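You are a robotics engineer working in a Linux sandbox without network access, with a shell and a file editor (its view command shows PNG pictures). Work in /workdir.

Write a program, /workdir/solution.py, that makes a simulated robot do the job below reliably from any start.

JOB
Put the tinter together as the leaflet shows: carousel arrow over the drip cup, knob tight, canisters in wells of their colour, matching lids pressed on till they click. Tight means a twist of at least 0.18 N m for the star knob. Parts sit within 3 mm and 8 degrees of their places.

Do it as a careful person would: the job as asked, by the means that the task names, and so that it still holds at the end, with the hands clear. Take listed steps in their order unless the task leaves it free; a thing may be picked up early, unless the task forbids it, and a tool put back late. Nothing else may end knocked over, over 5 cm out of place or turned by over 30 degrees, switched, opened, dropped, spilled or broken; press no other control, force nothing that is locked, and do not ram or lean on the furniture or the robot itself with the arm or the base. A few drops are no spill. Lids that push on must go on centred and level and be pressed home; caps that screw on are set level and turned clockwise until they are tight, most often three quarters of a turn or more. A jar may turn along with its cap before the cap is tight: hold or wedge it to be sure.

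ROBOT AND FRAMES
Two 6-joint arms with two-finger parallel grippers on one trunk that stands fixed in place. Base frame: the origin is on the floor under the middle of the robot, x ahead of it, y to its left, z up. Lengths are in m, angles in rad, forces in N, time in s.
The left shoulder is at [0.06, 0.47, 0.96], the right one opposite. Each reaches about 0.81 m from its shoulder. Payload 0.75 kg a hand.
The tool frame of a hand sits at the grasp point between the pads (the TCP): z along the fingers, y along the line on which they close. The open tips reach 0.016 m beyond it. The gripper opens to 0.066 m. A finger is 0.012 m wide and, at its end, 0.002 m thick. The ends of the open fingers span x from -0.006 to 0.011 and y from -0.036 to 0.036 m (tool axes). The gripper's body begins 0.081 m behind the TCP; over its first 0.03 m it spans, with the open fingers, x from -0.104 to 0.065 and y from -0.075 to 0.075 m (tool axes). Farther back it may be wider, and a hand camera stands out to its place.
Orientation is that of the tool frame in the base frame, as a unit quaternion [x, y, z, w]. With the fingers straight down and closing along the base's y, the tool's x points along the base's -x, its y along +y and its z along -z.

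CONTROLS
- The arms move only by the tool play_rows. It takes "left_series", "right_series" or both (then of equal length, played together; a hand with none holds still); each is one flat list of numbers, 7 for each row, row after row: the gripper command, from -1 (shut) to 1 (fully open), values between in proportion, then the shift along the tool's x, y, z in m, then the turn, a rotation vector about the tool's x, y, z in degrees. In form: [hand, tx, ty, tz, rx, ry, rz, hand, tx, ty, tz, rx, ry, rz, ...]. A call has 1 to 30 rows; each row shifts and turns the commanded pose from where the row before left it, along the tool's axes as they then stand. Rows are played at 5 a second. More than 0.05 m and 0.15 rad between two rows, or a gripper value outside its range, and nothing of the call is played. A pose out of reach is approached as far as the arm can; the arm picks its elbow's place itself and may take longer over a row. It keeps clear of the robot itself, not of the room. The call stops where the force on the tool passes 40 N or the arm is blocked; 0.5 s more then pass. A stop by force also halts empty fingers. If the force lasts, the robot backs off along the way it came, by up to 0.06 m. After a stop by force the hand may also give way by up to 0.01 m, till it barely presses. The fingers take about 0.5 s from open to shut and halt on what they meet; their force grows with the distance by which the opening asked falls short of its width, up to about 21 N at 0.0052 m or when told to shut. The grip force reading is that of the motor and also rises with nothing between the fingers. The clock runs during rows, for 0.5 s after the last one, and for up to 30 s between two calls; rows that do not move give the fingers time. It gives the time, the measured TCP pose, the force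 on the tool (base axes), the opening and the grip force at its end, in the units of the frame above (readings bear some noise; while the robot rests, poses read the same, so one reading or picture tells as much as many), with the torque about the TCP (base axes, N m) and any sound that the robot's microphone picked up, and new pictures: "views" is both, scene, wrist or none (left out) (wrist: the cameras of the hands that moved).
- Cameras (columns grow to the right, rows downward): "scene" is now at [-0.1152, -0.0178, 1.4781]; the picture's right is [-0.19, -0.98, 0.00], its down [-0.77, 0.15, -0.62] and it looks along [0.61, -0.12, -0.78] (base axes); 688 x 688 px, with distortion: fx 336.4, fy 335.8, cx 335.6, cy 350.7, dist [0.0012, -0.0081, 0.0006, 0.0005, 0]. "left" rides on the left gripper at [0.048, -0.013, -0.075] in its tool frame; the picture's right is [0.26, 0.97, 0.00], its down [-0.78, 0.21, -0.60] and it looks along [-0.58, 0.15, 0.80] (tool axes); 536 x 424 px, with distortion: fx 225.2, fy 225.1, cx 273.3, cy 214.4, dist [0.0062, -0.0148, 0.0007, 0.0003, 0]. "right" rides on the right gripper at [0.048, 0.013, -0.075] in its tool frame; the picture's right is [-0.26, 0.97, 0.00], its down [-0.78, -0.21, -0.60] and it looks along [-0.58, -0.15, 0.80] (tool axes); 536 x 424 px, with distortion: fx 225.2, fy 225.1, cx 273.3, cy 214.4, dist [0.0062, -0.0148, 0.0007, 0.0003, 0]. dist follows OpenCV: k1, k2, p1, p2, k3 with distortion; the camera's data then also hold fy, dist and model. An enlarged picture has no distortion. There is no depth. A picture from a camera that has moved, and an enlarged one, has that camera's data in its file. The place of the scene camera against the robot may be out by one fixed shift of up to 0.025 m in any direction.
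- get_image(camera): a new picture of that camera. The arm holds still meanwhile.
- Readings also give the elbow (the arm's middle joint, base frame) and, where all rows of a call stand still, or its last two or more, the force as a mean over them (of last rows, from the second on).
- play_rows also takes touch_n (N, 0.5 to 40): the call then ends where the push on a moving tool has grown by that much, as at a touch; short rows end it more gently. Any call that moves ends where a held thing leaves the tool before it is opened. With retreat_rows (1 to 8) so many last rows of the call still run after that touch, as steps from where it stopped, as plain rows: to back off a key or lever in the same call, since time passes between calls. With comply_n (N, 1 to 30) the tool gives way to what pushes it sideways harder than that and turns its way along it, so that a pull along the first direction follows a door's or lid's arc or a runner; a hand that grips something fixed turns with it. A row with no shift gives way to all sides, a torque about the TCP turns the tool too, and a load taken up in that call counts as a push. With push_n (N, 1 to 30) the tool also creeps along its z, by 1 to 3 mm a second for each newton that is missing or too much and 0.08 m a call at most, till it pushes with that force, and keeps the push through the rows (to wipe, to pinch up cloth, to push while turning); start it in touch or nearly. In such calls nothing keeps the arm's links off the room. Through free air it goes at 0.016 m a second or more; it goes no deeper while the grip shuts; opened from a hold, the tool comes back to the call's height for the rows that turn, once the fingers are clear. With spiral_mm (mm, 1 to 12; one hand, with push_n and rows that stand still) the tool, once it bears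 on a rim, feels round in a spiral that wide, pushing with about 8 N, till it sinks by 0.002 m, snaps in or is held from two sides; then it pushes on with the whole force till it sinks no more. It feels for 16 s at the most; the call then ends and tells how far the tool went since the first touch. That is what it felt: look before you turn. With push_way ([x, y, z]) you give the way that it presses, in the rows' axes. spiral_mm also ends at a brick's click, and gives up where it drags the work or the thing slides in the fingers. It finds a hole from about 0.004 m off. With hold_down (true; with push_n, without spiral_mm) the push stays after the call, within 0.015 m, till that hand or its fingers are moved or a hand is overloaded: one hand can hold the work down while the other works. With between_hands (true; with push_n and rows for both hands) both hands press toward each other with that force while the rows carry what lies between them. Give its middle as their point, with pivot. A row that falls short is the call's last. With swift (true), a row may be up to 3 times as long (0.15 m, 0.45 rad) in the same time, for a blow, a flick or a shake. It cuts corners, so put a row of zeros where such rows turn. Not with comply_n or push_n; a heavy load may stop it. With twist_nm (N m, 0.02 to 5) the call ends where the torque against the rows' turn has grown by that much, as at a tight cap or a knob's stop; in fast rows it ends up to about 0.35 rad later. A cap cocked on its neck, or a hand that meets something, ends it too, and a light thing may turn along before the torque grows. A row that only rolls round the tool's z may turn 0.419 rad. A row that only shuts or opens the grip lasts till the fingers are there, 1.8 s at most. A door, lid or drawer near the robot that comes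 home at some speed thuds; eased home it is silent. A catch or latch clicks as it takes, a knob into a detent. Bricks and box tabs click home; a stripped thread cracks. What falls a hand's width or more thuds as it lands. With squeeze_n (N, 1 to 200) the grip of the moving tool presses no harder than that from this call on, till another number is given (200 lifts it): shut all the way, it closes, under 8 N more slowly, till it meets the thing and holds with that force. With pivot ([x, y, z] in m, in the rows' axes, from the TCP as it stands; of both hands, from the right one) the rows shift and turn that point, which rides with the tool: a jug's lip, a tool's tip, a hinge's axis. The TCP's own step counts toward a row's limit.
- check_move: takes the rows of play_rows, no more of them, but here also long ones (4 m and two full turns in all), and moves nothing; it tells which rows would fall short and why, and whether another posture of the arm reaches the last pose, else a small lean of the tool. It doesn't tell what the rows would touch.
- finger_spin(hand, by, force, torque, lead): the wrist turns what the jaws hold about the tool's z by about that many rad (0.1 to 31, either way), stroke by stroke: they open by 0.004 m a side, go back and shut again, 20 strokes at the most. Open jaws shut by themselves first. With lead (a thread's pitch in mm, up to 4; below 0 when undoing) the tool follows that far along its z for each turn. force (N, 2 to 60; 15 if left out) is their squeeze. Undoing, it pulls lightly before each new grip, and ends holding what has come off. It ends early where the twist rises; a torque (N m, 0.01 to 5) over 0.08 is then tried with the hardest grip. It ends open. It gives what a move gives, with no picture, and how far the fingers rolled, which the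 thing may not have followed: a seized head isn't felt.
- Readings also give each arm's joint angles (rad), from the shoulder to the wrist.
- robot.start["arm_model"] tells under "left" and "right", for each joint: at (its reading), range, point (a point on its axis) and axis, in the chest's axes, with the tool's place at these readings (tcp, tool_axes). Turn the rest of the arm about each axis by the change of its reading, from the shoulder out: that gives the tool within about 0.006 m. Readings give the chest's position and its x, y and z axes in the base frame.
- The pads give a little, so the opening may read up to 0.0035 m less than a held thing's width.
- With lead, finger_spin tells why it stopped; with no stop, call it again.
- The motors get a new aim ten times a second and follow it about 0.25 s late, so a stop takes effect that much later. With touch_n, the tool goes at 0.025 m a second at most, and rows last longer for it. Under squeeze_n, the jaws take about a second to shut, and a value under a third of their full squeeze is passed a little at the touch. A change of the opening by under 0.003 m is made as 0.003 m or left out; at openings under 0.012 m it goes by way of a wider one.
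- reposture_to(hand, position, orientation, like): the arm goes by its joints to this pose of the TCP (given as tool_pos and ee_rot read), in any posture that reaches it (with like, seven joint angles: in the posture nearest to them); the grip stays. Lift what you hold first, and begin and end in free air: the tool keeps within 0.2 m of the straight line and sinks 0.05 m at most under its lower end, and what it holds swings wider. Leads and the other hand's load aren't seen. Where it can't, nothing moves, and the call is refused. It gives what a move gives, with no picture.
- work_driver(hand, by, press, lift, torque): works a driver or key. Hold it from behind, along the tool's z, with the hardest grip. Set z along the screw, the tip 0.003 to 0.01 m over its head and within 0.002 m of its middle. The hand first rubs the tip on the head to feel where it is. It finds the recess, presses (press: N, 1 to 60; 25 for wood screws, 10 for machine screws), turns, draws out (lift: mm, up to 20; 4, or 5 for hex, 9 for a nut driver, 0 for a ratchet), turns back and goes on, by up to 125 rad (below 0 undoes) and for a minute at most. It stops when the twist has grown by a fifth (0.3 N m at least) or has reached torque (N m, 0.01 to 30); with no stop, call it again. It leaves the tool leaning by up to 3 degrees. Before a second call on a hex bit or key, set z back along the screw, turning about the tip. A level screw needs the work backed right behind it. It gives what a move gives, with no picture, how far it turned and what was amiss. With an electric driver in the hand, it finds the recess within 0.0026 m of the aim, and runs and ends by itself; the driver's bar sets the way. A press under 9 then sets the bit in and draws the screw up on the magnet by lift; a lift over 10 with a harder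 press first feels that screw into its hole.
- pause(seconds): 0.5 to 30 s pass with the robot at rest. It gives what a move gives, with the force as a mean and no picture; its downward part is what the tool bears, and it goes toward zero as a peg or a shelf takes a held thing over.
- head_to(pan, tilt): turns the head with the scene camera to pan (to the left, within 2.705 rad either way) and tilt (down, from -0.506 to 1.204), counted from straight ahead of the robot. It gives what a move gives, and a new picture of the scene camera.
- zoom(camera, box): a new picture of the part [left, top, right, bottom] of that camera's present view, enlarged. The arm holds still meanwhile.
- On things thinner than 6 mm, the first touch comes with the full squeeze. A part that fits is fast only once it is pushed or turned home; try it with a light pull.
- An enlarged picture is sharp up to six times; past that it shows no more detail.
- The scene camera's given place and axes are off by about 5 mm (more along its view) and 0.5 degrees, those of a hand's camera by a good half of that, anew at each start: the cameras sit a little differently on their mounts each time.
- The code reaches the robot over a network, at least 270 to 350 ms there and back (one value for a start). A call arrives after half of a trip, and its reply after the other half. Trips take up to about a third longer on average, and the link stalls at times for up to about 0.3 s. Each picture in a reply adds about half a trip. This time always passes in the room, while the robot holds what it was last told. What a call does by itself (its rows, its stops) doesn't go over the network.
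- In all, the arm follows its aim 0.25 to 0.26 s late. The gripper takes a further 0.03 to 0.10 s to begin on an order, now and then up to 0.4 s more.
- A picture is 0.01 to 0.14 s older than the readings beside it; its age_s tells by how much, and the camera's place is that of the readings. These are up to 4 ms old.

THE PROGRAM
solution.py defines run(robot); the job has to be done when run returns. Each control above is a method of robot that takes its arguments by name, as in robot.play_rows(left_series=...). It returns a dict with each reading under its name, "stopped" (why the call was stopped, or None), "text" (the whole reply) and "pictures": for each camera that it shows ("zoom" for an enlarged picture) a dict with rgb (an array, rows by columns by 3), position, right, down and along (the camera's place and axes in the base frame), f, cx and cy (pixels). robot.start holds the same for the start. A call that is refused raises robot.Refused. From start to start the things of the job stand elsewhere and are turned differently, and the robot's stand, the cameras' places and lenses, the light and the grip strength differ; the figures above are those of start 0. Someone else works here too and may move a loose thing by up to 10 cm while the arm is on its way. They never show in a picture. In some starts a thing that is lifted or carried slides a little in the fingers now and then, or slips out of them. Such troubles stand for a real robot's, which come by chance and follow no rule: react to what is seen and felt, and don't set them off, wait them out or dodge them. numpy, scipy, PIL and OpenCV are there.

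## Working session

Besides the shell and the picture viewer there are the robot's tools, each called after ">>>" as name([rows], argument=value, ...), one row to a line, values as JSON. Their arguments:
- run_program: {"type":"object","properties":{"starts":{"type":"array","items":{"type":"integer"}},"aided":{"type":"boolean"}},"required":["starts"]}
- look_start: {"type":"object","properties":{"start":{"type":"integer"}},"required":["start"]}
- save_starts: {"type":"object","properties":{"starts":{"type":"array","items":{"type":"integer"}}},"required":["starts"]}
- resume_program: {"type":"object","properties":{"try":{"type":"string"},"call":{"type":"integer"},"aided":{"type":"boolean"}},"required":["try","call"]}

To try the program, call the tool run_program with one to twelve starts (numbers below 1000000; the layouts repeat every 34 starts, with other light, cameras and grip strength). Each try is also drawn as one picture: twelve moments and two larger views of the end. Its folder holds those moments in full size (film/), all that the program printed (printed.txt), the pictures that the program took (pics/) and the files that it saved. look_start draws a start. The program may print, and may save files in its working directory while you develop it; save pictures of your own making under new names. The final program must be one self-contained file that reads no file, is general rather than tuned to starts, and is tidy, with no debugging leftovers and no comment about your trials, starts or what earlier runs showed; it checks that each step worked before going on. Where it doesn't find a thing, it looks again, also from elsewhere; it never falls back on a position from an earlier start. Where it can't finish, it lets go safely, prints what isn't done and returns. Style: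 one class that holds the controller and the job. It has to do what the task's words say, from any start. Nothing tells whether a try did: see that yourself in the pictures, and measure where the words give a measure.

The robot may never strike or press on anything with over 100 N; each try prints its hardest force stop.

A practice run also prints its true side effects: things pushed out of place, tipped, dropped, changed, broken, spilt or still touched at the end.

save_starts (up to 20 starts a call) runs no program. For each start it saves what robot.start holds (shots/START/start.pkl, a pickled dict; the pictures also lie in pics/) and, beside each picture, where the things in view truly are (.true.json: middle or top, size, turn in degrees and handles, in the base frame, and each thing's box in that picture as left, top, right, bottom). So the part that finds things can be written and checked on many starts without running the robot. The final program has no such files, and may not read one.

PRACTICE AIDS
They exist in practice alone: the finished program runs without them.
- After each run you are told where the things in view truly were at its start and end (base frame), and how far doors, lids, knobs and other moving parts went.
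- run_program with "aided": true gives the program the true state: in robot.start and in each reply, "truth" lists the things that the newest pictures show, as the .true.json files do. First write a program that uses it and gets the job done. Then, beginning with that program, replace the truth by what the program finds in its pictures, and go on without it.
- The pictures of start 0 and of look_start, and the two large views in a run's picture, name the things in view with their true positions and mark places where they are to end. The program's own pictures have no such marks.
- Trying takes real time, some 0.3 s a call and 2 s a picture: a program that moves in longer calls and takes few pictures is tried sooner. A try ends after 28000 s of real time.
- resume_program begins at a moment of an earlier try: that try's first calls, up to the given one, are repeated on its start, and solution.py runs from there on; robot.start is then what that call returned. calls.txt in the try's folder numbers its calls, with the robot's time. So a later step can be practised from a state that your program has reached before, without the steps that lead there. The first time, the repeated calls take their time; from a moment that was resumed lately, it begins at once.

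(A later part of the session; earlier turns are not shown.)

```bash
cd /workdir && cat src/g_robot.py
```

```text
# ---------------------------------------------------------------- the robot and its job

class Assembler:
    """Drives both arms, keeps the map of the table and works through the leaflet."""

    def __init__(self, robot):
        self.robot, self.things, self.arms = robot, [], []
        self.scene_error, self.last_seen, self.doubted = np.eye(4), {}, []
        self.sounds, self.twists = '', []
        start = robot.start
        for name, side in (('left', 1), ('right', -1)):
            mount = inverse(self.read_tool(start, name)) @ view_of(start['pictures'][name]).given
            self.arms.append(Record(
                name=name, link=linkage(start['arm_model'][name], np.array(start['chest position'])),
                rest=pose([0.34, 0.48 * side, 1.08], leaning(-50 * DEG * side, 45 * DEG)), parked=False,
                given_mount=mount, mount=mount,
                error=np.zeros(18), doubt=FIRST_DOUBT, bias=np.zeros(6), aim=None, jaws=1.0, held=None, grip=None))
        self.note(start)
        for arm in self.arms:
            self.reset_aim(arm)

    # ---- moving

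    @staticmethod
    def read_tool(reply, name):
        return pose(reply[name + '_tool_pos'], Rotation.from_quat(reply[name + '_ee_rot']).as_matrix())

    def note(self, reply):
        """Takes the readings of a reply."""
        for arm in self.arms:
            rough = np.delete(reply[arm.name + '_joint angles'], 2)
            arm.joints = nearest(joints_for(arm.link, self.read_tool(reply, arm.name)) or [rough], rough)
            arm.width = reply[arm.name + '_gripper_width']
            self.follow(arm)
        return reply

    @staticmethod
    def follow(arm):
        arm.tool = true_tool(arm, arm.joints)
        if arm.held:
            arm.held.pose = arm.tool @ arm.grip

    @staticmethod
    def aim_for(arm, q, way, push=0.0):
        """The joints to command so that the arm, moving this way and pushing down so hard, comes to rest at q."""
        give, friction = give_and_friction(arm.link, q, (HANDLING[arm.held.kind].weight if arm.held else 0) - push)
        return q - give + friction * np.clip(way / 2e-3, -1, 1) + arm.bias

    def reset_aim(self, arm):
        """Takes the commanded pose to be the one that holds the arm where it is."""
        arm.aim = forward(arm.link, self.aim_for(arm, arm.joints, np.zeros(6)))[0]

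    @staticmethod
    def rows_to(arm, joints):
        """Rows that take the commanded pose to that of these joints."""
        start, goal, rows = arm.aim, forward(arm.link, joints)[0], []
        step = step_between(start, goal)
        count = int(max(np.linalg.norm(step[:3]) / 0.045, np.linalg.norm(step[3:]) / 0.145)) + 1
        for share in np.arange(1, count + 1) / count:
            change = inverse(arm.aim) @ nudged(start, step * share)
            rows.append([arm.jaws, *change[:3, 3], *rotation_vector(change) / DEG])
            arm.aim = nudged(start, step * share)
        return rows

    def moved(self, arm, reply):
        """Takes the reply to a move, and notices if the part has left the fingers."""
        self.note(reply)
        arm.parked = False
        self.sounds += reply.get('heard') or ''
        if reply['stopped']:
            self.say('STOP', reply['stopped'])  # dev
            self.reset_aim(arm)
        if arm.held and ('left the tool' in (reply['stopped'] or '') or arm.width < HANDLING[arm.held.kind].width - 6 * MM):
            part, arm.held = arm.held, None
            self.forget(part)
            raise RuntimeError(f'the {part.name} slipped out of the fingers')
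        return reply

    def play(self, arm, rows, **options):
        for first in range(0, len(rows), 30):
            series = [float(value) for row in rows[first:first + 30] for value in row]
            reply = self.moved(arm, self.robot.play_rows(**{arm.name + '_series': series}, **options))
            if reply['stopped']:
                break
        return reply

    def glide(self, arm, *goals, pace=0.02, push=0.0, free=True, **options):
        """Moves the tool through the goals on straight lines, by pace for each row. In free air it learns from the miss."""
        tool, q, rows = arm.tool, arm.joints, []
        for goal in goals:
            step = step_between(tool, goal)
            count = int(max(np.linalg.norm(step[:3]) / pace, np.linalg.norm(step[3:]) / 0.125)) + 1
            for share in np.arange(1, count + 1) / count:
                before, q = q, nearest(readings_for(arm, nudged(tool, step * share)), q)
                rows += self.rows_to(arm, self.aim_for(arm, q, (q - before) * count, push))
            tool = goal
        reply = self.play(arm, rows + [[arm.jaws, 0, 0, 0, 0, 0, 0]], **options)
        self.trace('glide', arm, q, (q - before) * count, free, goal)  # dev
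        if free:
            if reply['stopped']:
                raise RuntimeError(f'the {arm.name} arm was stopped: {reply["stopped"]}')
            arm.bias = arm.bias + 0.3 * np.clip(q - arm.joints, -0.01, 0.01)
        return reply

    def press(self, arm, tool, force):
        """Bears down with this force at the tool pose and lets up again, all in one call so that no sound is missed."""
        q = nearest(readings_for(arm, tool), arm.joints)
        pushes = force * np.array([0.2, 0.4, 0.55, 0.7, 0.8, 0.9, 1, 1, 1, 1, 0.6, 0.3, 0])
        self.play(arm, [row for push in pushes for row in self.rows_to(arm, self.aim_for(arm, q, np.zeros(6), push))])
        self.say('  pressed', force, self.sounds, step_between(tool, arm.tool) * 1e3)  # dev

    def set_jaws(self, arm, width, **options):
        arm.jaws = float(np.clip((width + 0.3 * MM) / (33 * MM) - 1, -1, 1)) if width else -1.0
        return self.play(arm, [[arm.jaws, 0, 0, 0, 0, 0, 0]], **options)

    def swing(self, arm, q):
        """Goes to q on a straight line of the joints; by rows where the robot finds no way by itself."""
        aim = self.aim_for(arm, q, q - arm.joints)
        tool = forward(arm.link, aim)[0]
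        try:
            reply = self.robot.reposture_to(hand=arm.name, position=tool[:3, 3].tolist(), like=np.insert(aim, 2, 0).tolist(),
                                            orientation=Rotation.from_matrix(tool[:3, :3]).as_quat().tolist())
            arm.aim = tool
            self.moved(arm, reply)
        except self.robot.Refused:
            self.say('refused', arm.joints * 10, q * 10)  # dev
            path = np.linspace(arm.joints, q, int(np.abs(q - arm.joints).max() / 0.1) + 2)[1:]
            reply = self.play(arm, [row for stop in path for row in self.rows_to(arm, self.aim_for(arm, stop, q - arm.joints))])
        if reply['stopped'] or np.linalg.norm(step_between(true_tool(arm, q), arm.tool)[:3]) > 0.03:
            raise RuntimeError(f'the {arm.name} arm was held up: {reply["stopped"]}')

    def room_at(self, arm, q):
        """The least gap between the arm, with what it holds, and anything else."""
        points = hand_points(arm, q, arm.width)
        if arm.held:
            rims = carry(true_tool(arm, q) @ arm.grip, outline(arm.held.shape, UP, 10 * MM)[0])
            points = np.vstack([points, np.c_[rims, np.zeros(len(rims))]])
        return gaps_to([thing for thing in self.things if thing is not arm.held], points).min()

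    @staticmethod
    def raised(arm, q, height):
        """Joints with the tool this much higher: straight up where the arm reaches, else by lifting its shoulder."""
        for lift in np.linspace(0, height / 0.6, 5):
            tool = true_tool(arm, q - lift * np.eye(6)[1])
            postures = readings_for(arm, pose(true_tool(arm, q)[:3, 3] + height * UP, tool[:3, :3]))
            if postures and awkwardness(arm.link, nearest(postures, q)) < np.inf and np.abs(nearest(postures, q) - q).max() < 1:
                return nearest(postures, q)
        return q - height / 0.6 * np.eye(6)[1]

    def travel(self, arm, goal):
        """Goes to the joints of the goal in short swings, by way of raised places where that is needed to keep well clear."""
        start = arm.joints
        ends = [(true_tool(arm, q), self.room_at(arm, q)) for q in (start, goal)]

        def clear(q, margin):
            steps = [(step_between(end, true_tool(arm, q)), room) for end, room in ends]
            wanted = min(0.75 * room - MM + 0.25 * max(np.linalg.norm(step[:2]) + 0.1 * np.linalg.norm(step[3:]) - 0.025, 0)
                         for step, room in steps)
            return self.room_at(arm, q) > min(wanted, margin)

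        def divided(stops, pitch):
            return [q for a, b in zip(stops, stops[1:]) for q in np.linspace(a, b, int(np.abs(b - a).max() / pitch) + 2)[1:]]

        heights = sorted(product((0, 0.04, 0.08, 0.13, 0.2, 0.3), repeat=2), key=lambda pair: sum(pair) + max(pair))
        for margin, (first, last) in product((0.048, 0.025), heights):
            stops = [start] + [self.raised(arm, q, height) for q, height in ((start, first), (goal, last)) if height] + [goal]
            if all(clear(q, margin) for q in divided(stops, 0.03)):
                self.say('  travel', margin, first, last)  # dev
                for q in divided(stops, 1.4):
                    self.swing(arm, q)
                return
        raise RuntimeError(f'the {arm.name} arm has no free way')

    def other(self, arm):
        return self.arms[arm is self.arms[0]]

    def park(self, arm):
        if not arm.parked:
            self.travel(arm, min(readings_for(arm, arm.rest), key=lambda q: abs(q[3])))
            arm.parked = True

    # ---- seeing

    def picture(self, camera, box=None):
        if box is None:
            return view_of(self.robot.get_image(camera=camera)['pictures'][camera])
        return view_of(self.robot.zoom(camera=camera, box=[float(edge) for edge in box])['pictures']['zoom'])

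    def table_view(self):
        """The table as the scene camera shows it, in three enlargements."""
        wide = view_of(self.robot.start['pictures']['scene'])
        half, size = 0.36 * wide.focal[0], np.array(wide.blind.shape[::-1])
        middles = np.clip(project(wide, wide.given, [(0.5, y, 0.78) for y in (-0.05, 0.3, -0.4)]), half, size - half)
        return panorama([self.picture('scene', [*middle - half, *middle + half]) for middle in middles])

    def named(self, name):
        return [thing for thing in self.things if thing.name == name]

    def forget(self, thing):
        """Takes a thing off the map, together with what sat on it."""
        for other in [other for other in self.things if other.seat and other.seat.host is thing]:
            self.forget(other)
        self.things = [other for other in self.things if other is not thing]
        self.last_seen[thing.name] = thing.pose[:3, 3]

    def seek(self, view, camera, names, doubted=()):
        """Adds the missing things of these names that the view shows, standing or fallen, except for doubted sightings."""
        for name in names:
            kind, missing, found = name.split()[-1], STOCK[name] - len(self.named(name)), []
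            for rest in [pose(UP * 6 * MM * (kind == 'plunger'))] + FALLEN.get(kind, []):
                clear = [thing for thing in found if stands(thing.pose) and (thing.score > 0.4 or name not in self.last_seen)]
                if len(best_apart(clear, self.things, missing)) < missing:
                    found += search(view, camera, self.things, name, missing, rest)
            if name in self.last_seen and missing:  # dev
                self.say('  seek', name, *[(round(t.score, 2), np.round(t.pose[:3, 3], 3).tolist(), round(t.pose[2, 2], 1)) for t in sorted(found, key=lambda t: -t.score)[:4]])  # dev
            self.things += [thing for thing in best_apart(found, self.things, missing)
                            if not any(np.allclose(thing.pose[:3, 2:], other.pose[:3, 2:], atol=[0.2, 0.004]) for other in doubted)]

    def map_afresh(self, view, camera):
        """Finds everything, and from that the camera's true pose."""
        for names in (('carousel', 'base'), STOCK):
            self.seek(view, camera, names)
            spreads = dict.fromkeys(range(len(self.things)), spread(20, 20, 0, 0, 0, 5))
            camera, _ = fit([view], camera, spread(0, 0, 15, .5, .5, 0), self.things, spreads, (5, 4, 3, 2))
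        return camera

    def check_map(self, view, camera):
        """Forgets what is no longer in its place; returns the camera's true pose."""
        spreads = {index: play_of(thing) for index, thing in enumerate(self.things)}
        camera, _ = fit([view], camera, spread(1, 1, 1, .1, .1, .1), self.things, spreads, (3, 2))
        scores = [thing.support * colour_support(view, camera, self.things, index) for index, thing in enumerate(self.things)]
        for thing, score in list(zip(self.things, scores)):
            self.say('  survey', thing.name, int(thing.seen), thing.support, score, bool(thing.seat))  # dev
            thing.excused, thing.missed = thing.excused or thing.missed, False
            if is_watched(thing) and score < (0.12 if is_loose(thing) else 0.02) and thing.seen > 12:
                self.forget(thing)
        return camera

    def survey(self):
        """Maps the table with both arms out of the way: keeps what is still in its place and seeks the rest."""
        for arm in self.arms:
            self.park(arm)
        view = self.table_view()
        camera = self.scene_error @ view.given
        balance(view, camera)
        camera = self.check_map(view, camera) if self.things else self.map_afresh(view, camera)
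        self.scene_error = camera @ inverse(view.given)
        self.seek(view, camera, STOCK, self.doubted)
        places = [plunger.pose[:2, 3] for plunger in self.named('plunger') if stands(plunger.pose)]
        if len(places) > 1 and not self.named('rack'):
            along = np.linalg.svd(places - np.mean(places, 0))[2][0]
            self.things.append(body('rack', upright([*np.mean(places, 0), TABLE_Z], np.arctan2(along[1], along[0]) + np.pi / 2)))
        self.shown('survey', view, camera)  # dev

    def scout(self, name):
        """Looks for a missing thing with the hands' cameras: from over its last place first, then over the rest of the table."""
        last = self.last_seen.get(name, np.array([0.5, 0, TABLE_Z]))
        spots = table_spots(0.22, (0.3, 0.8), (-0.55, 0.5))
        for spot in [last, *sorted(spots, key=lambda other: np.linalg.norm(other - last))]:
            aloft = pose([*spot[:2], TABLE_Z + 0.21])
            ways = [(way, arm) for arm in self.arms for way in grasps_at(arm, 'lid', aloft, 0, self.things, LEANS[3:])]
            if ways:
                way, arm = min(ways, key=lambda option: option[0][0])
                self.park(self.other(arm))
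                self.travel(arm, way[3:])
                self.set_jaws(arm, 66 * MM)
                view, camera = self.look(arm)
                balance(view, camera)
                self.seek(view, camera, [name])
                self.shown('scout', view, camera)  # dev
                if len(self.named(name)) == STOCK[name]:
                    return

    def find_camera(self, arm):
        """Finds how the hand's camera sits, and then where the arm truly is."""
        view = self.picture(arm.name)
        mount, support = find_mount(view, arm.mount, arm.width)
        self.say('mount', arm.name, step_between(arm.mount, mount) * 1e3, support)  # dev
        arm.mount = mount
        self.look(arm)

    def look(self, arm, unsure=None):
        """Corrects the arm, the things in view and the held part's place in the fingers from the hand's camera.

        The height and tilt of the unsure part are measured too. Returns the view and the camera's pose."""
        view = self.picture(arm.name)
        mask_fingers(view, arm.mount, arm.width)
        arm.joints = nearest(joints_for(arm.link, view.given @ inverse(arm.given_mount)) or [arm.joints], arm.joints)
        self.follow(arm)
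        camera = arm.tool @ arm.mount
        arm.doubt = arm.doubt + DRIFT
        slopes = np.transpose([step_between(camera, true_tool(arm, arm.joints, arm.error + change) @ arm.mount)
                               for change in 1e-5 * np.eye(18)]) / 1e-5
        doubt = np.linalg.cholesky(slopes @ arm.doubt @ slopes.T)
        spreads = {index: UNSURE if thing is unsure else play_of(thing) for index, thing in enumerate(self.things)
                   if thing is not arm.held and thing.kind != 'leaflet'}
        before = camera  # dev
        if np.linalg.norm(doubt[:3]) > 2 * MM:
            edges = visible_edges(view, camera, self.things, spreads)
            camera = nudged(camera, -rough_step(view, camera, edges, camera[:3, 3], doubt))
            if arm.held:
                arm.held.pose = camera @ inverse(arm.mount) @ arm.grip
        camera, covariance = fit([view], camera, doubt, self.things, spreads, (7, 4, 2, 2))
        calibrate(arm, slopes, camera, covariance)
        self.follow(arm)
        for thing in self.things:
            thing.missed |= is_watched(thing) and thing is not arm.held and not thing.excused and thing.seen > 30 and thing.support < 0.05
        old = arm.held and arm.held.pose  # dev
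        if arm.held:
            self.find_held(arm, view, camera)
        self.looked(arm, [view], before, camera, step_between(old, arm.held.pose) if arm.held else 0)  # dev
        return view, camera

    def find_held(self, arm, view, camera):
        """Measures how the part sits in the fingers; if it isn't seen where it was, it is sought farther down."""
        part, start, trials = arm.held, arm.held.pose, []
        axes = np.column_stack([np.cross(arm.tool[:3, 1], start[:3, 2]), arm.tool[:3, 1], start[:3, 2]])
        slide = spread(1.5, .4, 1, .3, 1, 2, axes, -HANDLING[part.kind].height * start[:3, 2])
        for drop in np.array([0, 3, 6, 9, 13, 18]) * MM:
            part.pose = shifted(start, -drop * UP)
            fit([view], camera, FIXED, self.things, {self.things.index(part): slide}, (7, 4, 2, 2))
            trials.append((part.support - 0.2 * (drop > 0), part.pose))
            if trials[0][0] > 0.5 or part.seen < 9:
                break
        part.pose = max(trials, key=lambda trial: trial[0])[1]
        arm.grip = inverse(arm.tool) @ part.pose
```

```bash
cd /workdir && cat src/h_job.py
```

```text
    # ---- planning

    def places_for(self, part, seat):
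        """For each arm, the ways to hold the part at the seat."""
        frame = pose_of(seat)
        obstacles = [thing for thing in self.things if thing is not part] + [body(part.name, frame)]
        leans = LEANS if stands(part.pose) else ANY_LEAN
        return {arm.name: grasps_at(arm, part.kind, frame, seat.depth + HOVER, obstacles, leans) for arm in self.arms}

    def takes(self, parts):
        """For each arm and part, the ways to take it."""
        return [(arm, part, grasps_at(arm, part.kind, part.pose, LIFT, self.things, LEANS if stands(part.pose) else ANY_LEAN))
                for arm in self.arms for part in parts]

    def free_spots(self, part, radius, near=(0.3, 0.0)):
        """A few places on the table with this much room for the part, the nearest first."""
        spots = table_spots(0.02, (0.3, 0.7), (-0.5, 0.45))
        others, chosen = [thing for thing in self.things if thing is not part], []
        if part.kind != 'carousel':
            others += finished_top(self.named('base')[0])[:1]
        for spot in spots[np.argsort(np.linalg.norm(spots[:, :2] - near, axis=1))]:
            if len(chosen) < 5 and all(np.linalg.norm(spot - other) > 0.05 for other in chosen):
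                if gaps_to(others, np.array([[*spot + z * UP, radius] for z in (0.005, 0.07)]))[:-2].min() > 0:
                    chosen.append(spot)
        return chosen

    def waysides(self, part):
        """Seats where the part can stand for a while; a plunger stands only in a barrel."""
        if part.kind == 'plunger':
            taken = [other.seat.host for other in self.named('plunger') if other.seat]
            return [seat_on(host, 'plunger', wayside=True) for host in self.things if host.kind == 'canister' and host not in taken]
        return [seat_at(upright(spot)) for spot in self.free_spots(part, footprint(part) + 0.02)]

    @staticmethod
    def moves(takes, puts, seat, extra=0.0):
        """The best move to the seat for each of the takes: (cost, take, put, arm, part, seat)."""
        pairs = [best_pair(ways, puts[arm.name], HANDLING[part.kind].period) for arm, part, ways in takes]
        return [(cost + extra, take, put, arm, part, seat) for (cost, take, put), (arm, part, _) in zip(pairs, takes)]

    def plan(self, parts, seat):
        """Moves toward the seat for the parts, a fallen one first; by way of a wayside if no one grasp serves well."""
        parts = [part for part in parts if not stands(part.pose)][:1] or parts
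        part, takes, period = parts[0], self.takes(parts), HANDLING[parts[0].kind].period
        puts = self.places_for(part, seat)
        moves = self.moves(takes, {name: ways[ways[:, 1] >= 0] for name, ways in puts.items()}, seat)
        if min(move[0] for move in moves) > 9:
            for wayside in self.waysides(part):
                stops = self.places_for(part, wayside)
                for turn in HEADINGS if period else [0]:
                    turned = {name: ways - turn * np.eye(9)[2] for name, ways in stops.items()}
                    onward = min(best_pair(turned[name], puts[name], period)[0] for name in puts)
                    stop = Record(**{**vars(wayside), 'local': wayside.local @ upright([0, 0, 0], turn)})
                    moves += self.moves(takes, turned, stop, 3 + (onward if stands(part.pose) else min(onward, 8)))
        if min(move[0] for move in moves) > 25 and not stands(part.pose):
            moves += self.plan_laying(part, takes)
        return moves

    def plan_laying(self, part, takes):
        """Moves that lay a fallen part down elsewhere, turned so that it can be stood up from there."""
        moves = []
        for spot in self.free_spots(part, part.shape.reach + 0.03)[:2]:
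            for rest, yaw in product(FALLEN[part.kind][:1 + (part.kind == 'canister')], HEADINGS[::3]):
                stop = seat_at(upright(spot, yaw) @ rest)
                puts = self.places_for(part, stop)
                onward = min(ways[np.abs(ways[:, 1]) < 61 * DEG, 0].min(initial=np.inf) for ways in puts.values())
                moves += self.moves(takes, puts, stop, 20 + 2 * onward)
        return moves

    def plan_strokes(self, knob):
        """The arm, the first grasp and the angle of the best stroke for turning the knob."""
        options = []
        for arm in self.arms:
            ways = grasps_at(arm, 'knob', knob.pose, LIFT, self.things, np.r_[-LEANS[2:], LEANS[2:]])
            for way in ways:
                last, cost = way, way[0]
                for angle in HEADINGS[1:13]:
                    onward = ways[(ways[:, 1] == way[1]) & (np.abs(wrapped(ways[:, 2] - way[2] + angle)) < DEG)
                                  & (np.abs(ways[:, 3:] - last[3:]).max(1) < 0.45)]
                    if not len(onward):
                        break
                    last, cost = onward[0], max(cost, onward[0, 0])
                    options.append((cost + 8 / angle, arm, way, angle))
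        if not options:
            raise RuntimeError('no hand can turn the knob')
        return min(options, key=lambda option: option[0])[1:]

    def in_the_way(self):
        """A loose part that the finished carousel would hit or leave out of reach, if there is one."""
        top = finished_top(self.named('base')[0])
        for part in self.things:
            gap = np.linalg.norm(part.pose[:2, 3] - top[0].pose[:2, 3]) - footprint(top[0]) - footprint(part)
            if is_loose(part) and part.kind not in ('carousel', 'plunger') and gap < 0.06:
                costs = [grasps_at(arm, part.kind, part.pose, LIFT, self.things + top)[:, 0].min(initial=99) for arm in self.arms]
                if gap < 0.012 or min(costs) > 3:
                    return part
        return None

    # ---- taking and putting

    def expect_order(self):
        for thing in self.things:
            if thing.missed:
                raise RuntimeError(f'the {thing.name} seems to have been moved')

    def approach(self, arm, part, tool, like, opening):
        """Brings the open hand down to the part, to the pose that tool() gives, looking on the way."""
        self.park(self.other(arm))
        self.travel(arm, nearest(readings_for(arm, shifted(tool(), LIFT * UP)), like))
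        self.set_jaws(arm, opening)
        for heights in ([0.022], [0.008, 0]):
            self.look(arm)
            if is_loose(part) and part.seen > 8 and part.support < 0.25:
                self.doubted.append(part)
                self.forget(part)
                raise RuntimeError(f'the {part.name} is not where it was')
            self.expect_order()
            self.glide(arm, *(shifted(tool(), height * UP) for height in heights), pace=0.012)

    def take(self, arm, part, way):
        """Grips the part and lifts it."""
        data = HANDLING[part.kind]

        def grasp():
            tool = part.pose @ grasp_on(part.kind, *way[1:3])
            tips = carry(tool, [FINGER[k] * MM + [0, side * (data.width + JAW_ROOM) / 2, 0] for k in (0, 1) for side in (1, -1)])
            return shifted(tool, max(TABLE_Z - tips[:, 2].min(), 0) * UP)

        self.approach(arm, part, grasp, way[3:], data.width + JAW_ROOM)
        self.set_jaws(arm, 0, squeeze_n=200)
        self.say('  width %.1f' % (arm.width * 1e3), 'miss', step_between(grasp(), arm.tool) * 1e3, int(part.seen), part.support)  # dev
        if abs(arm.width - data.width) > 5 * MM:
            raise RuntimeError(f'the fingers missed the {part.name}')
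        grip = inverse(arm.tool) @ part.pose
        arm.held, arm.grip = part, shifted(grip, [0, -carry(grip, data.height * UP)[1], 0])
        home = part.seat or seat_at(part.pose, RACK_DEPTH * (part.kind == 'plunger' and stands(part.pose)))
        arm.home, part.seat, self.sounds = (home, 0, way[3:]), None, ''
        self.look(arm)
        self.glide(arm, shifted(arm.tool, 0.01 * UP), shifted(arm.tool, max(LIFT, home.depth + HOVER) * UP), pace=0.012)
        self.look(arm)

    def put(self, arm, seat, turn, like):
        """Brings the held part to the seat, lowers it in stage by stage and lets go."""
        part = arm.held

        def frame():
            return pose_of(seat) @ upright([0, 0, 0], turn)

        def over(height, aside=0.0):
            return shifted(frame(), height * UP + aside) @ inverse(arm.grip)

        def offset():
            return part.pose[:3, 3] - frame()[:3, 3]

        self.travel(arm, nearest(readings_for(arm, over(seat.depth + HOVER)), like))
        self.look(arm)
        if seat is not arm.home[0]:
            self.expect_order()
        self.glide(arm, over(seat.depth + 8 * MM), pace=8 * MM)
        self.look(arm)
        for mouth in seat.mouths:
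            self.enter(arm, mouth, over, offset)
        for push in (3, 6):
            self.glide(arm, over(min(offset()[2], 8 * MM)), over(0), pace=6 * MM, free=False, push=push)
            self.look(arm)
            self.say('  seen', step_between(frame(), part.pose) * 1e3)  # dev
            if offset()[2] < 2.5 * MM:
                break
        if offset()[2] > 12 * MM:
            raise RuntimeError(f'the {part.name} does not go home')
        self.let_go(arm, seat, frame())

    def enter(self, arm, mouth, over, offset):
        """Lowers the held part through a mouth. Where it catches, it is lifted and aimed at the likeliest place
        that is left, allowing for how far off the arm tends to land."""
        spots = np.mgrid[-14:15, -14:15, 0:1].reshape(3, -1).T * 0.25 * MM
        belief, aside, misses = np.exp(-np.linalg.norm(spots, axis=1) / (0.6 * MM)), np.zeros(3), []
        for attempt in range(16):
            if attempt or offset()[2] > mouth + 12 * MM:
                self.glide(arm, over(mouth + 6 * MM, aside), pace=8 * MM, free=False)
                self.look(arm)
            self.say('  above', mouth * 1e3, offset() * 1e3, aside * 1e3)  # dev
            self.glide(arm, over(mouth + 2 * MM, aside), over(mouth - 6 * MM, aside), pace=3 * MM, free=False)
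            self.look(arm)
            self.say('  PECK', arm.held.name, mouth * 1e3, attempt, offset() * 1e3)  # dev
            if offset()[2] < max(mouth - 3 * MM, mouth / 2) + min(0.3 * attempt, 1.2) * MM:
                return
            landed = offset() * [1, 1, 0]
            misses.append(landed - aside)
            belief *= 1 - 0.85 * np.exp(-np.sum((spots - landed) ** 2, 1) / (0.7 * MM) ** 2)
            aside = spots[belief.argmax()] - np.sum(misses, 0) / (len(misses) + 0.5)
        raise RuntimeError(f'the {arm.held.name} does not go into its place')

    def let_go(self, arm, seat, frame):
        """Opens the hand, lifts it clear and checks that the part has stayed; the black parts show too little for that."""
        part = arm.held
        self.glide(arm, arm.tool, free=False)
        arm.held, part.seat, part.pose = None, seat if seat.host else None, frame
        self.set_jaws(arm, HANDLING[part.kind].width + JAW_ROOM)
        self.glide(arm, shifted(arm.tool, 0.01 * UP), shifted(arm.tool, LIFT * UP), pace=0.012)
        self.look(arm, part)
        miss, part.pose = step_between(frame, part.pose), frame
        self.say('  left', miss * 1e3, int(part.seen), part.support)  # dev
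        if part.kind not in ('knob', 'stirrer') and seat.host:
            if part.seen > 8 and (part.support < 0.25 or miss[2] > 4.5 * MM):
                part.seat = Record(**{**vars(seat), 'wayside': True})
                raise RuntimeError(f'the {part.name} does not sit in its place')
            part.pose = nudged(frame, miss * [1, 1, 0, 0, 0, 1])

    def make(self, moves):
        """Makes the cheapest of the moves."""
        cost, take, put, arm, part, seat = min(moves, key=lambda move: move[0], default=(np.inf,) * 6)
        if cost == np.inf:
            raise RuntimeError('no hand can bring the part to its place')
        self.say(part.name, arm.name, 'lean/heading', take[1:3] / DEG, put[2] / DEG, 'cost', take[0], put[0], seat.local[:3, 3] * 1e3 if seat.wayside else 'final')  # dev
        self.take(arm, part, take)
        self.put(arm, seat, put[2] - take[2], put[3:])

    # ---- fastening

    def tighten(self, knob):
        """Turns the knob clockwise, stroke by stroke, till the pads slip on it at well over the twist that is asked."""
        arm, way, angle = self.plan_strokes(knob)
        self.say('strokes', arm.name, way[1:3] / DEG, angle / DEG, way[0], way[3:])  # dev
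        axes, spacer, twists = knob.pose[:3, :3], self.named('spacer')[0], self.twists

        def grasp(turn=0.0):
            return pose(knob.pose[:3, 3], axes) @ grasp_on('knob', way[1], way[2] - turn)

        def gap():
            return knob.pose[2, 3] - spacer.pose[2, 3] - 2 * spacer.shape.half[2]

        self.approach(arm, knob, grasp, way[3:], HANDLING['knob'].width + JAW_ROOM)
        turns = np.linspace(0, angle, int(angle / 0.12) + 2)
        for _ in range(int(20 * np.pi / angle)):
            self.set_jaws(arm, 0, squeeze_n=25)
            if abs(arm.width - HANDLING['knob'].width) > 5 * MM:
                raise RuntimeError('the fingers missed the knob')
            reply = self.glide(arm, *map(grasp, turns[1:]), free=False, push=1)
            twists.append(reply[arm.name + '_wrist_torque'][2])
            self.say('stroke', len(twists), arm.width * 1e3, reply[arm.name + '_grasp_force'], step_between(grasp(angle), arm.tool) * 1e3, 'T', np.array(reply[arm.name + '_wrist_torque']) * 100, self.heard(reply))  # dev
            knob.pose = shifted(knob.pose, -min(angle / (2 * np.pi) * KNOB_PITCH, gap()) * UP)
            self.set_jaws(arm, 40 * MM)
            self.glide(arm, *map(grasp, turns[-2::-1]))
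            if len(twists) > 4 and min(twists[-2:]) > np.median(twists) + 0.2:
                break
        else:
            raise RuntimeError('the knob does not get tight')
        self.glide(arm, shifted(arm.tool, 0.01 * UP), shifted(arm.tool, LIFT * UP), pace=0.012)
        self.say('  gap', gap() * 1e3)  # dev
        knob.pose, knob.fast = shifted(knob.pose, -gap() * UP), True

    def press_home(self, lid):
        """Presses the lid with a fingertip on each side of the stirrer, harder each time, till it is heard to snap."""
        ways = [(way[0] + np.abs(way[3:] - arm.joints).sum(), arm, way) for arm, _, ways in self.takes([lid]) for way in ways]
        if not ways:
            raise RuntimeError(f'no hand can press the {lid.name}')
        _, arm, way = min(ways, key=lambda option: option[0])
        axes = lid.pose[:3, :3] @ leaning(way[2], way[1])

        def tips(height):
            return pose(lid.pose[:3, 3] + (2 * lid.shape.half[2] + height) * UP - axes @ FINGERTIP, axes)

        self.approach(arm, lid, lambda: tips(5 * MM), way[3:], 20 * MM)
        for force in (25, 34, 44, 56, 70, 85):
            self.press(arm, tips(0), force)
            lid.fast = 'snap' in self.sounds or 'click' in self.sounds
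            if lid.fast:
                break
        self.glide(arm, tips(10 * MM), tips(LIFT), pace=0.012)
        if not lid.fast:
            raise RuntimeError(f'the {lid.name} does not click')

    # ---- the job

    def fitted(self, name, host):
        """The part of this name that sits on the host, if there is one."""
        return next((part for part in self.named(name) if not is_loose(part) and part.seat.host.name == host), None)

    def done(self, name, host):
        part = self.fitted(name, host)
        if name == 'knob' and part and self.cfg.get('loose'):  # dev
            return True  # dev
        return part is not None and (part.fast or part.kind not in ('knob', 'lid'))

    def advance(self, name, host):
        """Makes one move toward having a part of this name fitted to the host."""
        if part := self.fitted(name, host):
            return (self.tighten if name == 'knob' else self.press_home)(part)
        parts = [part for part in self.named(name) if is_loose(part)]
        if not parts or not self.named(host):
            raise RuntimeError(f'the {host if parts else name} is not to be seen')
        moves = self.plan(parts, seat_on(self.named(host)[0], name))
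        if name == 'carousel' and not min(moves, key=lambda move: move[0])[-1].wayside and (part := self.in_the_way()):
            takes, spots = self.takes([part]), self.free_spots(part, footprint(part) + 0.045, part.pose[:2, 3])
            stops = [seat_at(upright(spot)) for spot in spots]
            moves = [move for stop in stops for move in self.moves(takes, self.places_for(part, stop), stop)]
        return self.make(moves)

    def withdraw(self, arm):
        """After a mishap: puts back what the hand holds, or failing that lets it go where it is, and lifts the hand clear."""
        if arm.held:
            try:
                self.swing(arm, self.raised(arm, arm.joints, HANDLING[arm.held.kind].mouths[0] + HOVER))
                self.put(arm, *arm.home)
            except RuntimeError as mishap:
                print(f'While putting it back: {mishap}.')
                self.say('MISHAP', 'in withdrawing', mishap)  # dev
                if arm.held:
                    self.forget(arm.held)
                arm.held = None
        if not arm.parked:
            self.set_jaws(arm, arm.width + JAW_ROOM)
            self.swing(arm, self.raised(arm, arm.joints, LIFT))

    def fit_part(self, name, host):
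        """Fits one part of this name to the host; after a mishap it maps the table anew and tries again."""
        self.doubted, trouble, searches = [], None, 0
        for _ in range(14):
            try:
                if trouble:
                    for arm in self.arms:
                        self.withdraw(arm)
                    self.survey()
                trouble = None
                if self.done(name, host):
                    return
                for needed in (host, name):
                    if len(self.named(needed)) < STOCK[needed] and searches < 4:
                        searches += 1
                        self.scout(needed)
                self.advance(name, host)
            except RuntimeError as mishap:
                print(f'Fitting the {name}: {mishap}.')
                self.say('MISHAP', mishap)  # dev
                trouble = mishap
        if trouble or not self.done(name, host):
            raise RuntimeError(f'the {name} could not be fitted')

    def prepare(self):
        self.survey()
        for arm in self.arms:
            self.find_camera(arm)

    def undone(self):
        return [f'{name} on the {host}' for name, host in STEPS if not self.done(name, host)]

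    def assemble(self):
        """Works through the leaflet, checks the result with the hands clear and makes good what has come undone."""
        try:
            self.prepare()
            for _ in range(3):
                for name, host in STEPS:
                    self.checkpoint(0)  # dev
                    self.fit_part(name, host)
                self.survey()
                if not self.undone():
                    print('The tinter is assembled.')
                    return
        except (RuntimeError, self.robot.Refused) as trouble:
            print(f'Giving up: {trouble}.')
        for arm in self.arms:
            with suppress(RuntimeError, self.robot.Refused):
                self.withdraw(arm)
                self.park(arm)
        print('Not done:', ', '.join(self.undone()))


def run(robot):
    Assembler(robot).assemble()
```

```bash
cd /workdir && cat dev/harness.py && cat dev/solution_dev.py && cat dev/show.py && cat dev/t_survey.py && cat tools/build.py tools/lib.py
```

```text
exec(open('/workdir/tools/lib.py').read())
import io, traceback, copyreg
class _P(pickle.Pickler):
    def persistent_id(self,o):
        for n,s in SHAPES.items():
            if o is s: return n
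        return None
class _U(pickle.Unpickler):
    def persistent_load(self,p): return SHAPES[p]
def dump(o,path):
    with open(path,'wb') as f: _P(f).dump(o)
def undump(path):
    with open(path,'rb') as f: return _U(f).load()
class Proxy:
    def __init__(s,r): s.r=r; s.start=r.start; s.Refused=r.Refused; s.n=0; s.last=r.start; s.log=[]
    def __getattr__(s,k):
        f=getattr(s.r,k)
        def g(**a):
            s.n+=1
            try: r=f(**a)
            except s.Refused as e:
                with open('trace.txt','a') as o: print('   REFUSED',k,{x:np.round(y,3).tolist() if isinstance(y,list) else y for x,y in a.items()},file=o)
                raise
            if 'time_s' in r: s.last=r
            s.log.append((s.n,k,a,{x:y for x,y in r.items() if x!='pictures'})); return r
        return g
def fmt(x):
    if isinstance(x,np.ndarray): return '['+' '.join('%.1f'%v if abs(v)>=1 or True else '%.2f'%v for v in x.ravel())+']'
    if isinstance(x,(float,np.floating)): return '%.2f'%x
    return str(x)
class Enough(Exception): pass
class Dev(Assembler):
    nlook=0; traces=None; pictures=True
    def say(s,*a):
        with open('trace.txt','a') as f: print('%d t%.0f'%(s.robot.n,s.robot.last['time_s']),*map(fmt,a),file=f)
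        if a[0] in ('STOP',): print('%d t%.0f'%(s.robot.n,s.robot.last['time_s']),*[fmt(x)[:90] for x in a],flush=True)
    def take(s,arm,part,way):
        Assembler.take(s,arm,part,way)
        drops=s.cfg.get('drop',{}); k=part.name if part.name in drops else part.kind
        if drops.get(k):
            tilt=drops[k].pop(0)
            if tilt is not None:
                if tilt: s.glide(arm,nudged(arm.tool,np.r_[0,0,0,tilt*DEG*arm.tool[:3,1]]))
                s.say('DROPPING',part.name); s.set_jaws(arm,arm.width+.012)
    def heard(s,reply): return reply.get('heard') or ''
    def truth(s,n): return [(t['centre'],t['yaw']) for t in s.robot.last.get('truth',[]) if n in t['name']]
    def trace(s,tag,arm,q,way,free,goal):
        s.traces=(s.traces or [])+[(s.robot.n,arm.name,q,arm.joints,way,free,arm.bias,arm.held and arm.held.kind,step_between(goal,arm.tool))]
    def shown(s,tag,view,cam):
        save([overlay(view,cam,s.things,1)],'%s_%d.jpg'%(tag,s.robot.n),1)
    def looked(s,arm,views,before,cam,slid):
        low=[(t.name,int(t.seen),round(float(t.support),2)) for t in s.things if t.seen>=20 and t.support<.45 and t.kind!='leaflet' and t is not arm.held]
        h=arm.held
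        s.say('    look',step_between(before,cam)*1e3,*(('held',int(h.seen),h.support,slid*1e3) if h else ()),low or '')
        if s.pictures: save([overlay(v,cam,s.things,2 if k==0 else 1) for k,v in enumerate(views)],'look_%d.jpg'%s.robot.n,len(views))
    def checkpoint(s,step):
        if step==0:
            step=len(STEPS)-len(s.undone())
            if step>=s.cfg['until']<20: raise Enough()
        st={k:v for k,v in vars(s).items() if k not in('robot','traces','prepare')}
        dump((step,st,{k:v for k,v in s.robot.start.items()}),'state_%d.pkl'%s.robot.n); s.say('== checkpoint',step)
def begin(robot):
    P=Proxy(robot); cfg=json.load(open('/workdir/dev/cfg.json'))
    if robot.start['time_s']>0:
        step,st,start=undump('/workdir/runs/%s/state_%d.pkl'%(cfg['try'],cfg['call']))
        job=Dev.__new__(Dev); vars(job).update(st); job.robot=P; P.n=cfg['call']; P.start=start
    else:
        job=Dev(P); step=None
    job.cfg=cfg
    return job,step,cfg
def finish(job):
    job.checkpoint(99)
    pickle.dump((job.robot.log,job.traces),open('log.pkl','wb'))
def run_steps(robot):
    job,step,cfg=begin(robot)
    if step is not None: job.prepare=lambda: None
    try: job.assemble()
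    except Enough: pass
    except Exception: traceback.print_exc(file=__import__('sys').stdout)
    finish(job)
exec(open('/workdir/dev/harness.py').read())
def run(robot): run_steps(robot)
import pickle,sys,numpy as np
log,tr=pickle.load(open('/workdir/runs/%s/log.pkl'%sys.argv[1],'rb'))
a,b=int(sys.argv[2]),int(sys.argv[3])
for n,k,args,r in log:
    if a<=n<=b:
        h=args.get('hand') or args.get('camera') or ('left' if 'left_series' in args else 'right')
        if k in('get_image','zoom') or h=='scene': continue
        print(n,k,h,'t%.1f'%r['time_s'],r[h+'_tool_pos'],'w',r[h+'_gripper_width'],'g',r[h+'_grasp_force'],'F',r[h+'_contact_force'],'T',r[h+'_wrist_torque'],'q',r[h+'_joint angles'] if '-q' in sys.argv else '',r['stopped'] or '',[ (x,y) for x,y in r.items() if 'sound' in x or 'hear' in x] or '')
        if '-t' in sys.argv: print(r['text'])
exec(open('/workdir/dev/harness.py').read())
import sys
run=sys.argv[1]; n=int(sys.argv[2])
st=pickle.load(open('/workdir/shots/2/start.pkl','rb'))
class R: start=st
j=Dev.__new__(Dev); j.robot=type('P',(),dict(n=0,last={'time_s':0},start=st))(); 
Assembler.__init__(j,j.robot)
fs=sorted(glob.glob('/workdir/runs/%s/pics/*zoom.png'%run))[n:n+3]; print(fs)
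view=panorama([view_of(load(f[:-4])) for f in fs]); cam=view.given; balance(view,cam)
t=time.time(); cam=j.map_afresh(view,cam); print(time.time()-t)
for b in j.things: print(b.name,b.pose[:3,3],round(b.score,2),round(b.pose[2,2],1))
import glob,re
src=''.join(open(f).read() for f in sorted(glob.glob('/workdir/src/[a-y]_*.py')))
out=''.join(l for l in src.splitlines(True) if not l.rstrip().endswith('# dev'))
open('/workdir/final.py','w').write(out)
compile(out,'final.py','exec'); print(len(out.splitlines()),'lines, longest',max(map(len,out.splitlines())))
import glob, json, pickle, os, time
from PIL import Image
_src=''.join(open(_f).read() for _f in sorted(glob.glob('/workdir/src/[a-y]_*.py')))
import linecache; linecache.cache['all.py']=(len(_src),None,_src.splitlines(True),'all.py')
exec(compile(_src,'all.py','exec'), globals())
np.set_printoptions(precision=4,suppress=True,linewidth=200)
def load(path):
    p=json.load(open(path+'.json'))
    p={k:(np.array(v) if isinstance(v,list) else v) for k,v in p.items()}
    p['rgb']=np.array(Image.open(path+'.png').convert('RGB'))
    return p
def overlay(view,camera,bodies,sc=2,reach=2):
    im=cv2.resize(np.clip(view.rgb,0,255).astype(np.uint8),None,fx=sc,fy=sc,interpolation=cv2.INTER_CUBIC)
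    cs,_=cv2.findContours(cv2.resize(view.blind,None,fx=sc,fy=sc,interpolation=cv2.INTER_NEAREST),cv2.RETR_LIST,cv2.CHAIN_APPROX_SIMPLE)
    cv2.drawContours(im,cs,-1,(90,90,160),1)
    e=visible_edges(view,camera,bodies,range(len(bodies)))
    if len(e.owner):
        g,l=match_edges(view,e,reach)
        for p,gg,ll in zip(e.pixels,g,l):
            c=(0,255,0) if (abs(gg)<1 and ll>0.25) else ((255,0,255) if ll<=0.25 else (0,255,255))
            cv2.circle(im,tuple((((p+0.5)*sc-0.5)*16).astype(int)),14,c,-1,cv2.LINE_AA,4)
    return im
def save(ims,path,cols=2):
    h=max(i.shape[0] for i in ims); w=max(i.shape[1] for i in ims)
    W=np.zeros((h*((len(ims)+cols-1)//cols),w*cols,3),np.uint8)
    for k,i in enumerate(ims): W[k//cols*h:k//cols*h+i.shape[0],k%cols*w:k%cols*w+i.shape[1]]=i
    Image.fromarray(W).save(path)
def truth_bodies(things):
    out=[]
    for t in things:
        n=t['name']; c=np.array(t['centre']); yaw=t['yaw']*DEG; z=t['foot_top_z'][0]
        name={'drip cup':'cup','tinter carousel':'carousel','brass spacer':'spacer','tint stirrer':'stirrer','pump plunger':'plunger','star knob':'knob'}.get(n) or n.replace(' tint','').replace(' canister lid',' lid')
        if name.endswith('canister'): c=c-0.0115*np.array([np.cos(yaw),np.sin(yaw),0])
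        if name=='carousel': yaw+=np.pi/2
        out.append(body(name,upright([c[0],c[1],z],yaw)))
    return out
```

```bash
cd /workdir && ls runs/031_start117 | grep -v look_ | tr '\n' ' '; echo; grep -v "look \[" runs/031_start117/trace.txt | grep -v "  survey" | grep -v travel | cut -c1-200 | head -120
```

```text
calls.txt film film.png log.pkl pics printed.txt scout_359.jpg scout_362.jpg scout_366.jpg scout_370.jpg scout_373.jpg scout_376.jpg scout_380.jpg scout_384.jpg scout_388.jpg scout_391.jpg scout_395.jpg scout_399.jpg scout_403.jpg scout_408.jpg scout_418.jpg scout_421.jpg scout_425.jpg scout_429.jpg scout_432.jpg scout_435.jpg scout_439.jpg scout_443.jpg scout_447.jpg scout_450.jpg scout_455.jpg scout_459.jpg scout_464.jpg scout_469.jpg scout_479.jpg scout_482.jpg scout_486.jpg scout_490.jpg scout_493.jpg scout_496.jpg scout_500.jpg scout_504.jpg scout_508.jpg scout_511.jpg scout_516.jpg scout_520.jpg scout_525.jpg scout_530.jpg scout_540.jpg scout_543.jpg scout_547.jpg scout_551.jpg scout_554.jpg scout_557.jpg scout_561.jpg scout_565.jpg scout_569.jpg scout_572.jpg scout_576.jpg scout_580.jpg scout_585.jpg scout_590.jpg solution.py state_10.pkl state_139.pkl state_230.pkl state_317.pkl state_37.pkl state_621.pkl survey_178.jpg survey_268.jpg survey_356.jpg survey_415.jpg survey_476.jpg survey_537.jpg survey_597.jpg survey_6.jpg survey_600.jpg survey_603.jpg survey_606.jpg survey_609.jpg survey_612.jpg survey_615.jpg survey_618.jpg survey_621.jpg trace.txt 
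7 t6 mount left [0.1 -0.0 2.3 1.0 -0.9 -2.3] 0.65
9 t6 mount right [-1.3 0.9 2.3 -1.5 1.1 0.7] 0.40
10 t6 == checkpoint 0
10 t6 cup left lean/heading [40.0 250.0] 320.00 cost 1.21 2.19 final
17 t29   width 44.5 miss [1.2 0.5 0.1 3.8 -2.7 1.9] 131 0.96
21 t34 DROPPING cup
29 t45   above 4.70 [-2.0 -1.4 11.4] [0.0 0.0 0.0]
31 t48   PECK cup 4.70 0 [-0.8 1.6 -8.4]
33 t50   seen [-1.6 2.1 -10.7 23.6 12.2 -5.2]
37 t55   left [-0.8 1.2 -2.6 -9.5 -6.3 -0.0] 111 0.45
37 t55 == checkpoint 1
37 t55 carousel left lean/heading [30.0 250.0] 250.00 cost 1.02 0.99 [360.0 80.0 740.0]
46 t71   width 35.1 miss [-0.4 -1.2 -0.5 1.6 -3.6 -4.8] 453 0.72
55 t80   seen [0.9 -1.1 0.4 -1.1 -1.4 -0.0]
59 t84   left [-0.0 0.0 0.1 0.7 -0.1 -5.0] 425 0.76
59 t84 blue lid right lean/heading [10.0 60.0] 90.00 cost 3.71 2.20 [320.0 -160.0 740.0]
67 t102   width 46.5 miss [1.5 0.7 1.3 2.4 -4.6 1.1] 83 0.80
78 t114   seen [-0.2 -0.0 -0.8 5.5 -0.5 -3.1]
82 t119   left [0.2 -0.3 -0.3 0.1 1.5 0.0] 68 0.78
82 t119 stirrer right lean/heading [30.0 50.0] 90.00 cost 1.24 1.13 [320.0 -280.0 740.0]
91 t134   width 8.6 miss [-0.6 -0.5 -2.2 2.9 2.5 -1.6] 19 1.00
102 t147   seen [-1.3 -1.2 -1.4 -0.5 1.9 -0.1]
106 t152   left [-0.4 -0.8 0.0 6.3 -6.9 0.0] 16 0.88
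106 t152 carousel right lean/heading [30.0 80.0] 80.00 cost 1.15 1.23 final
114 t164   width 35.1 miss [-0.3 0.0 -0.6 -2.5 -0.2 2.5] 451 0.80
123 t175   above 55.00 [-1.8 -1.0 62.4] [0.0 0.0 0.0]
125 t178   PECK carousel 55.00 0 [-0.4 -0.7 48.6]
127 t180   above 36.00 [-0.4 -0.7 42.0] [0.0 0.0 0.0]
129 t182   PECK carousel 36.00 0 [0.5 -0.2 30.2]
131 t185   above 6.60 [-0.5 -0.0 13.6] [0.0 0.0 0.0]
133 t187   PECK carousel 6.60 0 [0.1 0.1 1.0]
135 t189   seen [0.2 0.0 1.0 2.6 -1.9 -1.9]
139 t194   left [-0.1 0.3 0.4 -0.1 -4.0 1.1] 423 0.70
139 t194 == checkpoint 2
139 t194 spacer left lean/heading [30.0 250.0] 240.00 cost 1.57 1.60 [340.0 40.0 740.0]
147 t210   width 28.6 miss [1.1 -1.2 1.3 -3.9 -8.0 -0.7] 68 0.56
151 t215 DROPPING spacer
160 t224   seen [-2.6 -0.6 0.4 -0.2 3.4 -6.1]
164 t229   left [0.0 0.0 0.0 0.0 0.0 0.0] 52 0.00
164 t229 spacer right lean/heading [30.0 90.0] 60.00 cost 1.91 1.97 final
170 t239 MISHAP the spacer is not where it was
178 t246   seek spacer (np.float64(0.45), [0.499, 0.24, 0.74], np.float64(1.0))
178 t246 spacer left lean/heading [30.0 260.0] 250.00 cost 1.61 1.60 [340.0 40.0 740.0]
185 t260   width 28.1 miss [0.3 -1.0 -1.4 -0.2 -0.2 2.5] 66 0.62
195 t270   seen [-1.1 0.2 -2.0 2.1 2.3 -2.7]
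199 t275   left [0.1 -0.1 0.4 0.7 -0.0 0.0] 53 0.72
199 t275 spacer right lean/heading [30.0 90.0] 60.00 cost 1.91 1.97 final
210 t292   width 28.9 miss [2.4 2.0 4.5 11.3 -7.9 -3.6] 73 0.64
220 t302   above 21.00 [-2.8 -1.2 25.5] [0.0 0.0 0.0]
222 t305   PECK spacer 21.00 0 [-2.3 -1.1 13.3]
222 t305   above 4.00 [-2.3 -1.1 13.3] [0.0 0.0 0.0]
224 t308   PECK spacer 4.00 0 [-0.9 -0.6 0.1]
226 t310   seen [-0.7 -1.1 0.9 3.8 -5.2 -1.1]
230 t315   left [-0.2 -0.4 1.9 3.6 -0.4 -0.0] 61 0.79
230 t315 == checkpoint 3
230 t315 knob left lean/heading [30.0 240.0] 240.00 cost 0.84 0.93 [340.0 40.0 740.0]
238 t330   width 30.4 miss [2.1 -0.9 0.5 -1.4 -9.0 1.4] 30 0.57
242 t335 DROPPING knob
251 t344   seen [-0.3 -0.4 -0.8 2.1 -0.0 1.3]
255 t349   left [0.0 0.0 0.0 0.0 0.0 0.0] 24 0.00
255 t349 knob right lean/heading [30.0 90.0] 60.00 cost 1.40 1.16 final
261 t359 MISHAP the knob is not where it was
268 t365   seek knob (np.float64(0.26), [0.597, 0.266, 0.74], np.float64(1.0)) (np.float64(0.19), [0.584, 0.259, 0.752], np.float64(0.1))
268 t365 knob left lean/heading [30.0 240.0] 240.00 cost 0.88 0.93 [340.0 40.0 740.0]
275 t387   width 30.4 miss [0.4 -0.1 -0.9 -2.5 2.6 1.0] 30 0.97
286 t398   seen [-0.3 0.8 -0.3 3.6 0.9 4.8]
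290 t402   left [0.1 0.0 0.1 -0.4 0.8 0.6] 24 0.79
290 t402 knob right lean/heading [30.0 90.0] 60.00 cost 1.40 1.16 final
300 t418   width 30.4 miss [-1.3 -0.1 -0.2 -4.0 1.2 1.8] 30 0.87
309 t427   above 4.60 [-1.5 -1.0 11.1] [0.0 0.0 0.0]
311 t430   PECK knob 4.60 0 [0.7 -1.0 0.1]
313 t432   seen [0.7 -1.1 0.3 5.9 -5.3 -5.1]
317 t437   left [-0.0 -0.1 -0.1 0.5 -0.3 0.0] 24 0.00
317 t437 == checkpoint 4
317 t437 green canister right lean/heading [30.0 30.0] 30.00 cost 3.23 1.84 final
328 t455   width 44.7 miss [-2.4 1.1 -0.4 5.8 2.2 3.0] 136 0.80
332 t460 DROPPING green canister
340 t472   above 10.60 [-2.2 -0.6 17.7] [0.0 0.0 0.0]
342 t475   PECK green canister 10.60 0 [-2.6 -1.8 3.4]
344 t477   seen [-4.1 -2.6 -8.5 -6.3 10.3 3.6]
348 t483   left [-0.0 0.2 -0.1 -4.1 -0.8 0.0] 121 0.04
348 t483 MISHAP the green canister does not sit in its place
356 t493   seek green canister
359 t512   seek green canister
362 t522   seek green canister
366 t535   seek green canister
370 t547   seek green canister
373 t557   seek green canister
376 t565   seek green canister
380 t577   seek green canister
384 t587   seek green canister
388 t596   seek green canister
391 t605   seek green canister
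395 t616   seek green canister
399 t626   seek green canister
403 t635   seek green canister
408 t648   seek green canister
408 t648 MISHAP the green canister is not to be seen
415 t659   seek green canister
418 t679   seek green canister
421 t688   seek green canister
425 t700   seek green canister
429 t711   seek green canister
432 t721   seek green canister
435 t728   seek green canister
439 t740   seek green canister
443 t750   seek green canister
447 t759   seek green canister
450 t768   seek green canister
455 t780   seek green canister
459 t790   seek green canister
464 t801   seek green canister
469 t813   seek green canister
469 t813 MISHAP the green canister is not to be seen
476 t825   seek green canister
479 t846   seek green canister
482 t856   seek green canister
486 t869   seek green canister
490 t882   seek green canister
493 t892   seek green canister
```

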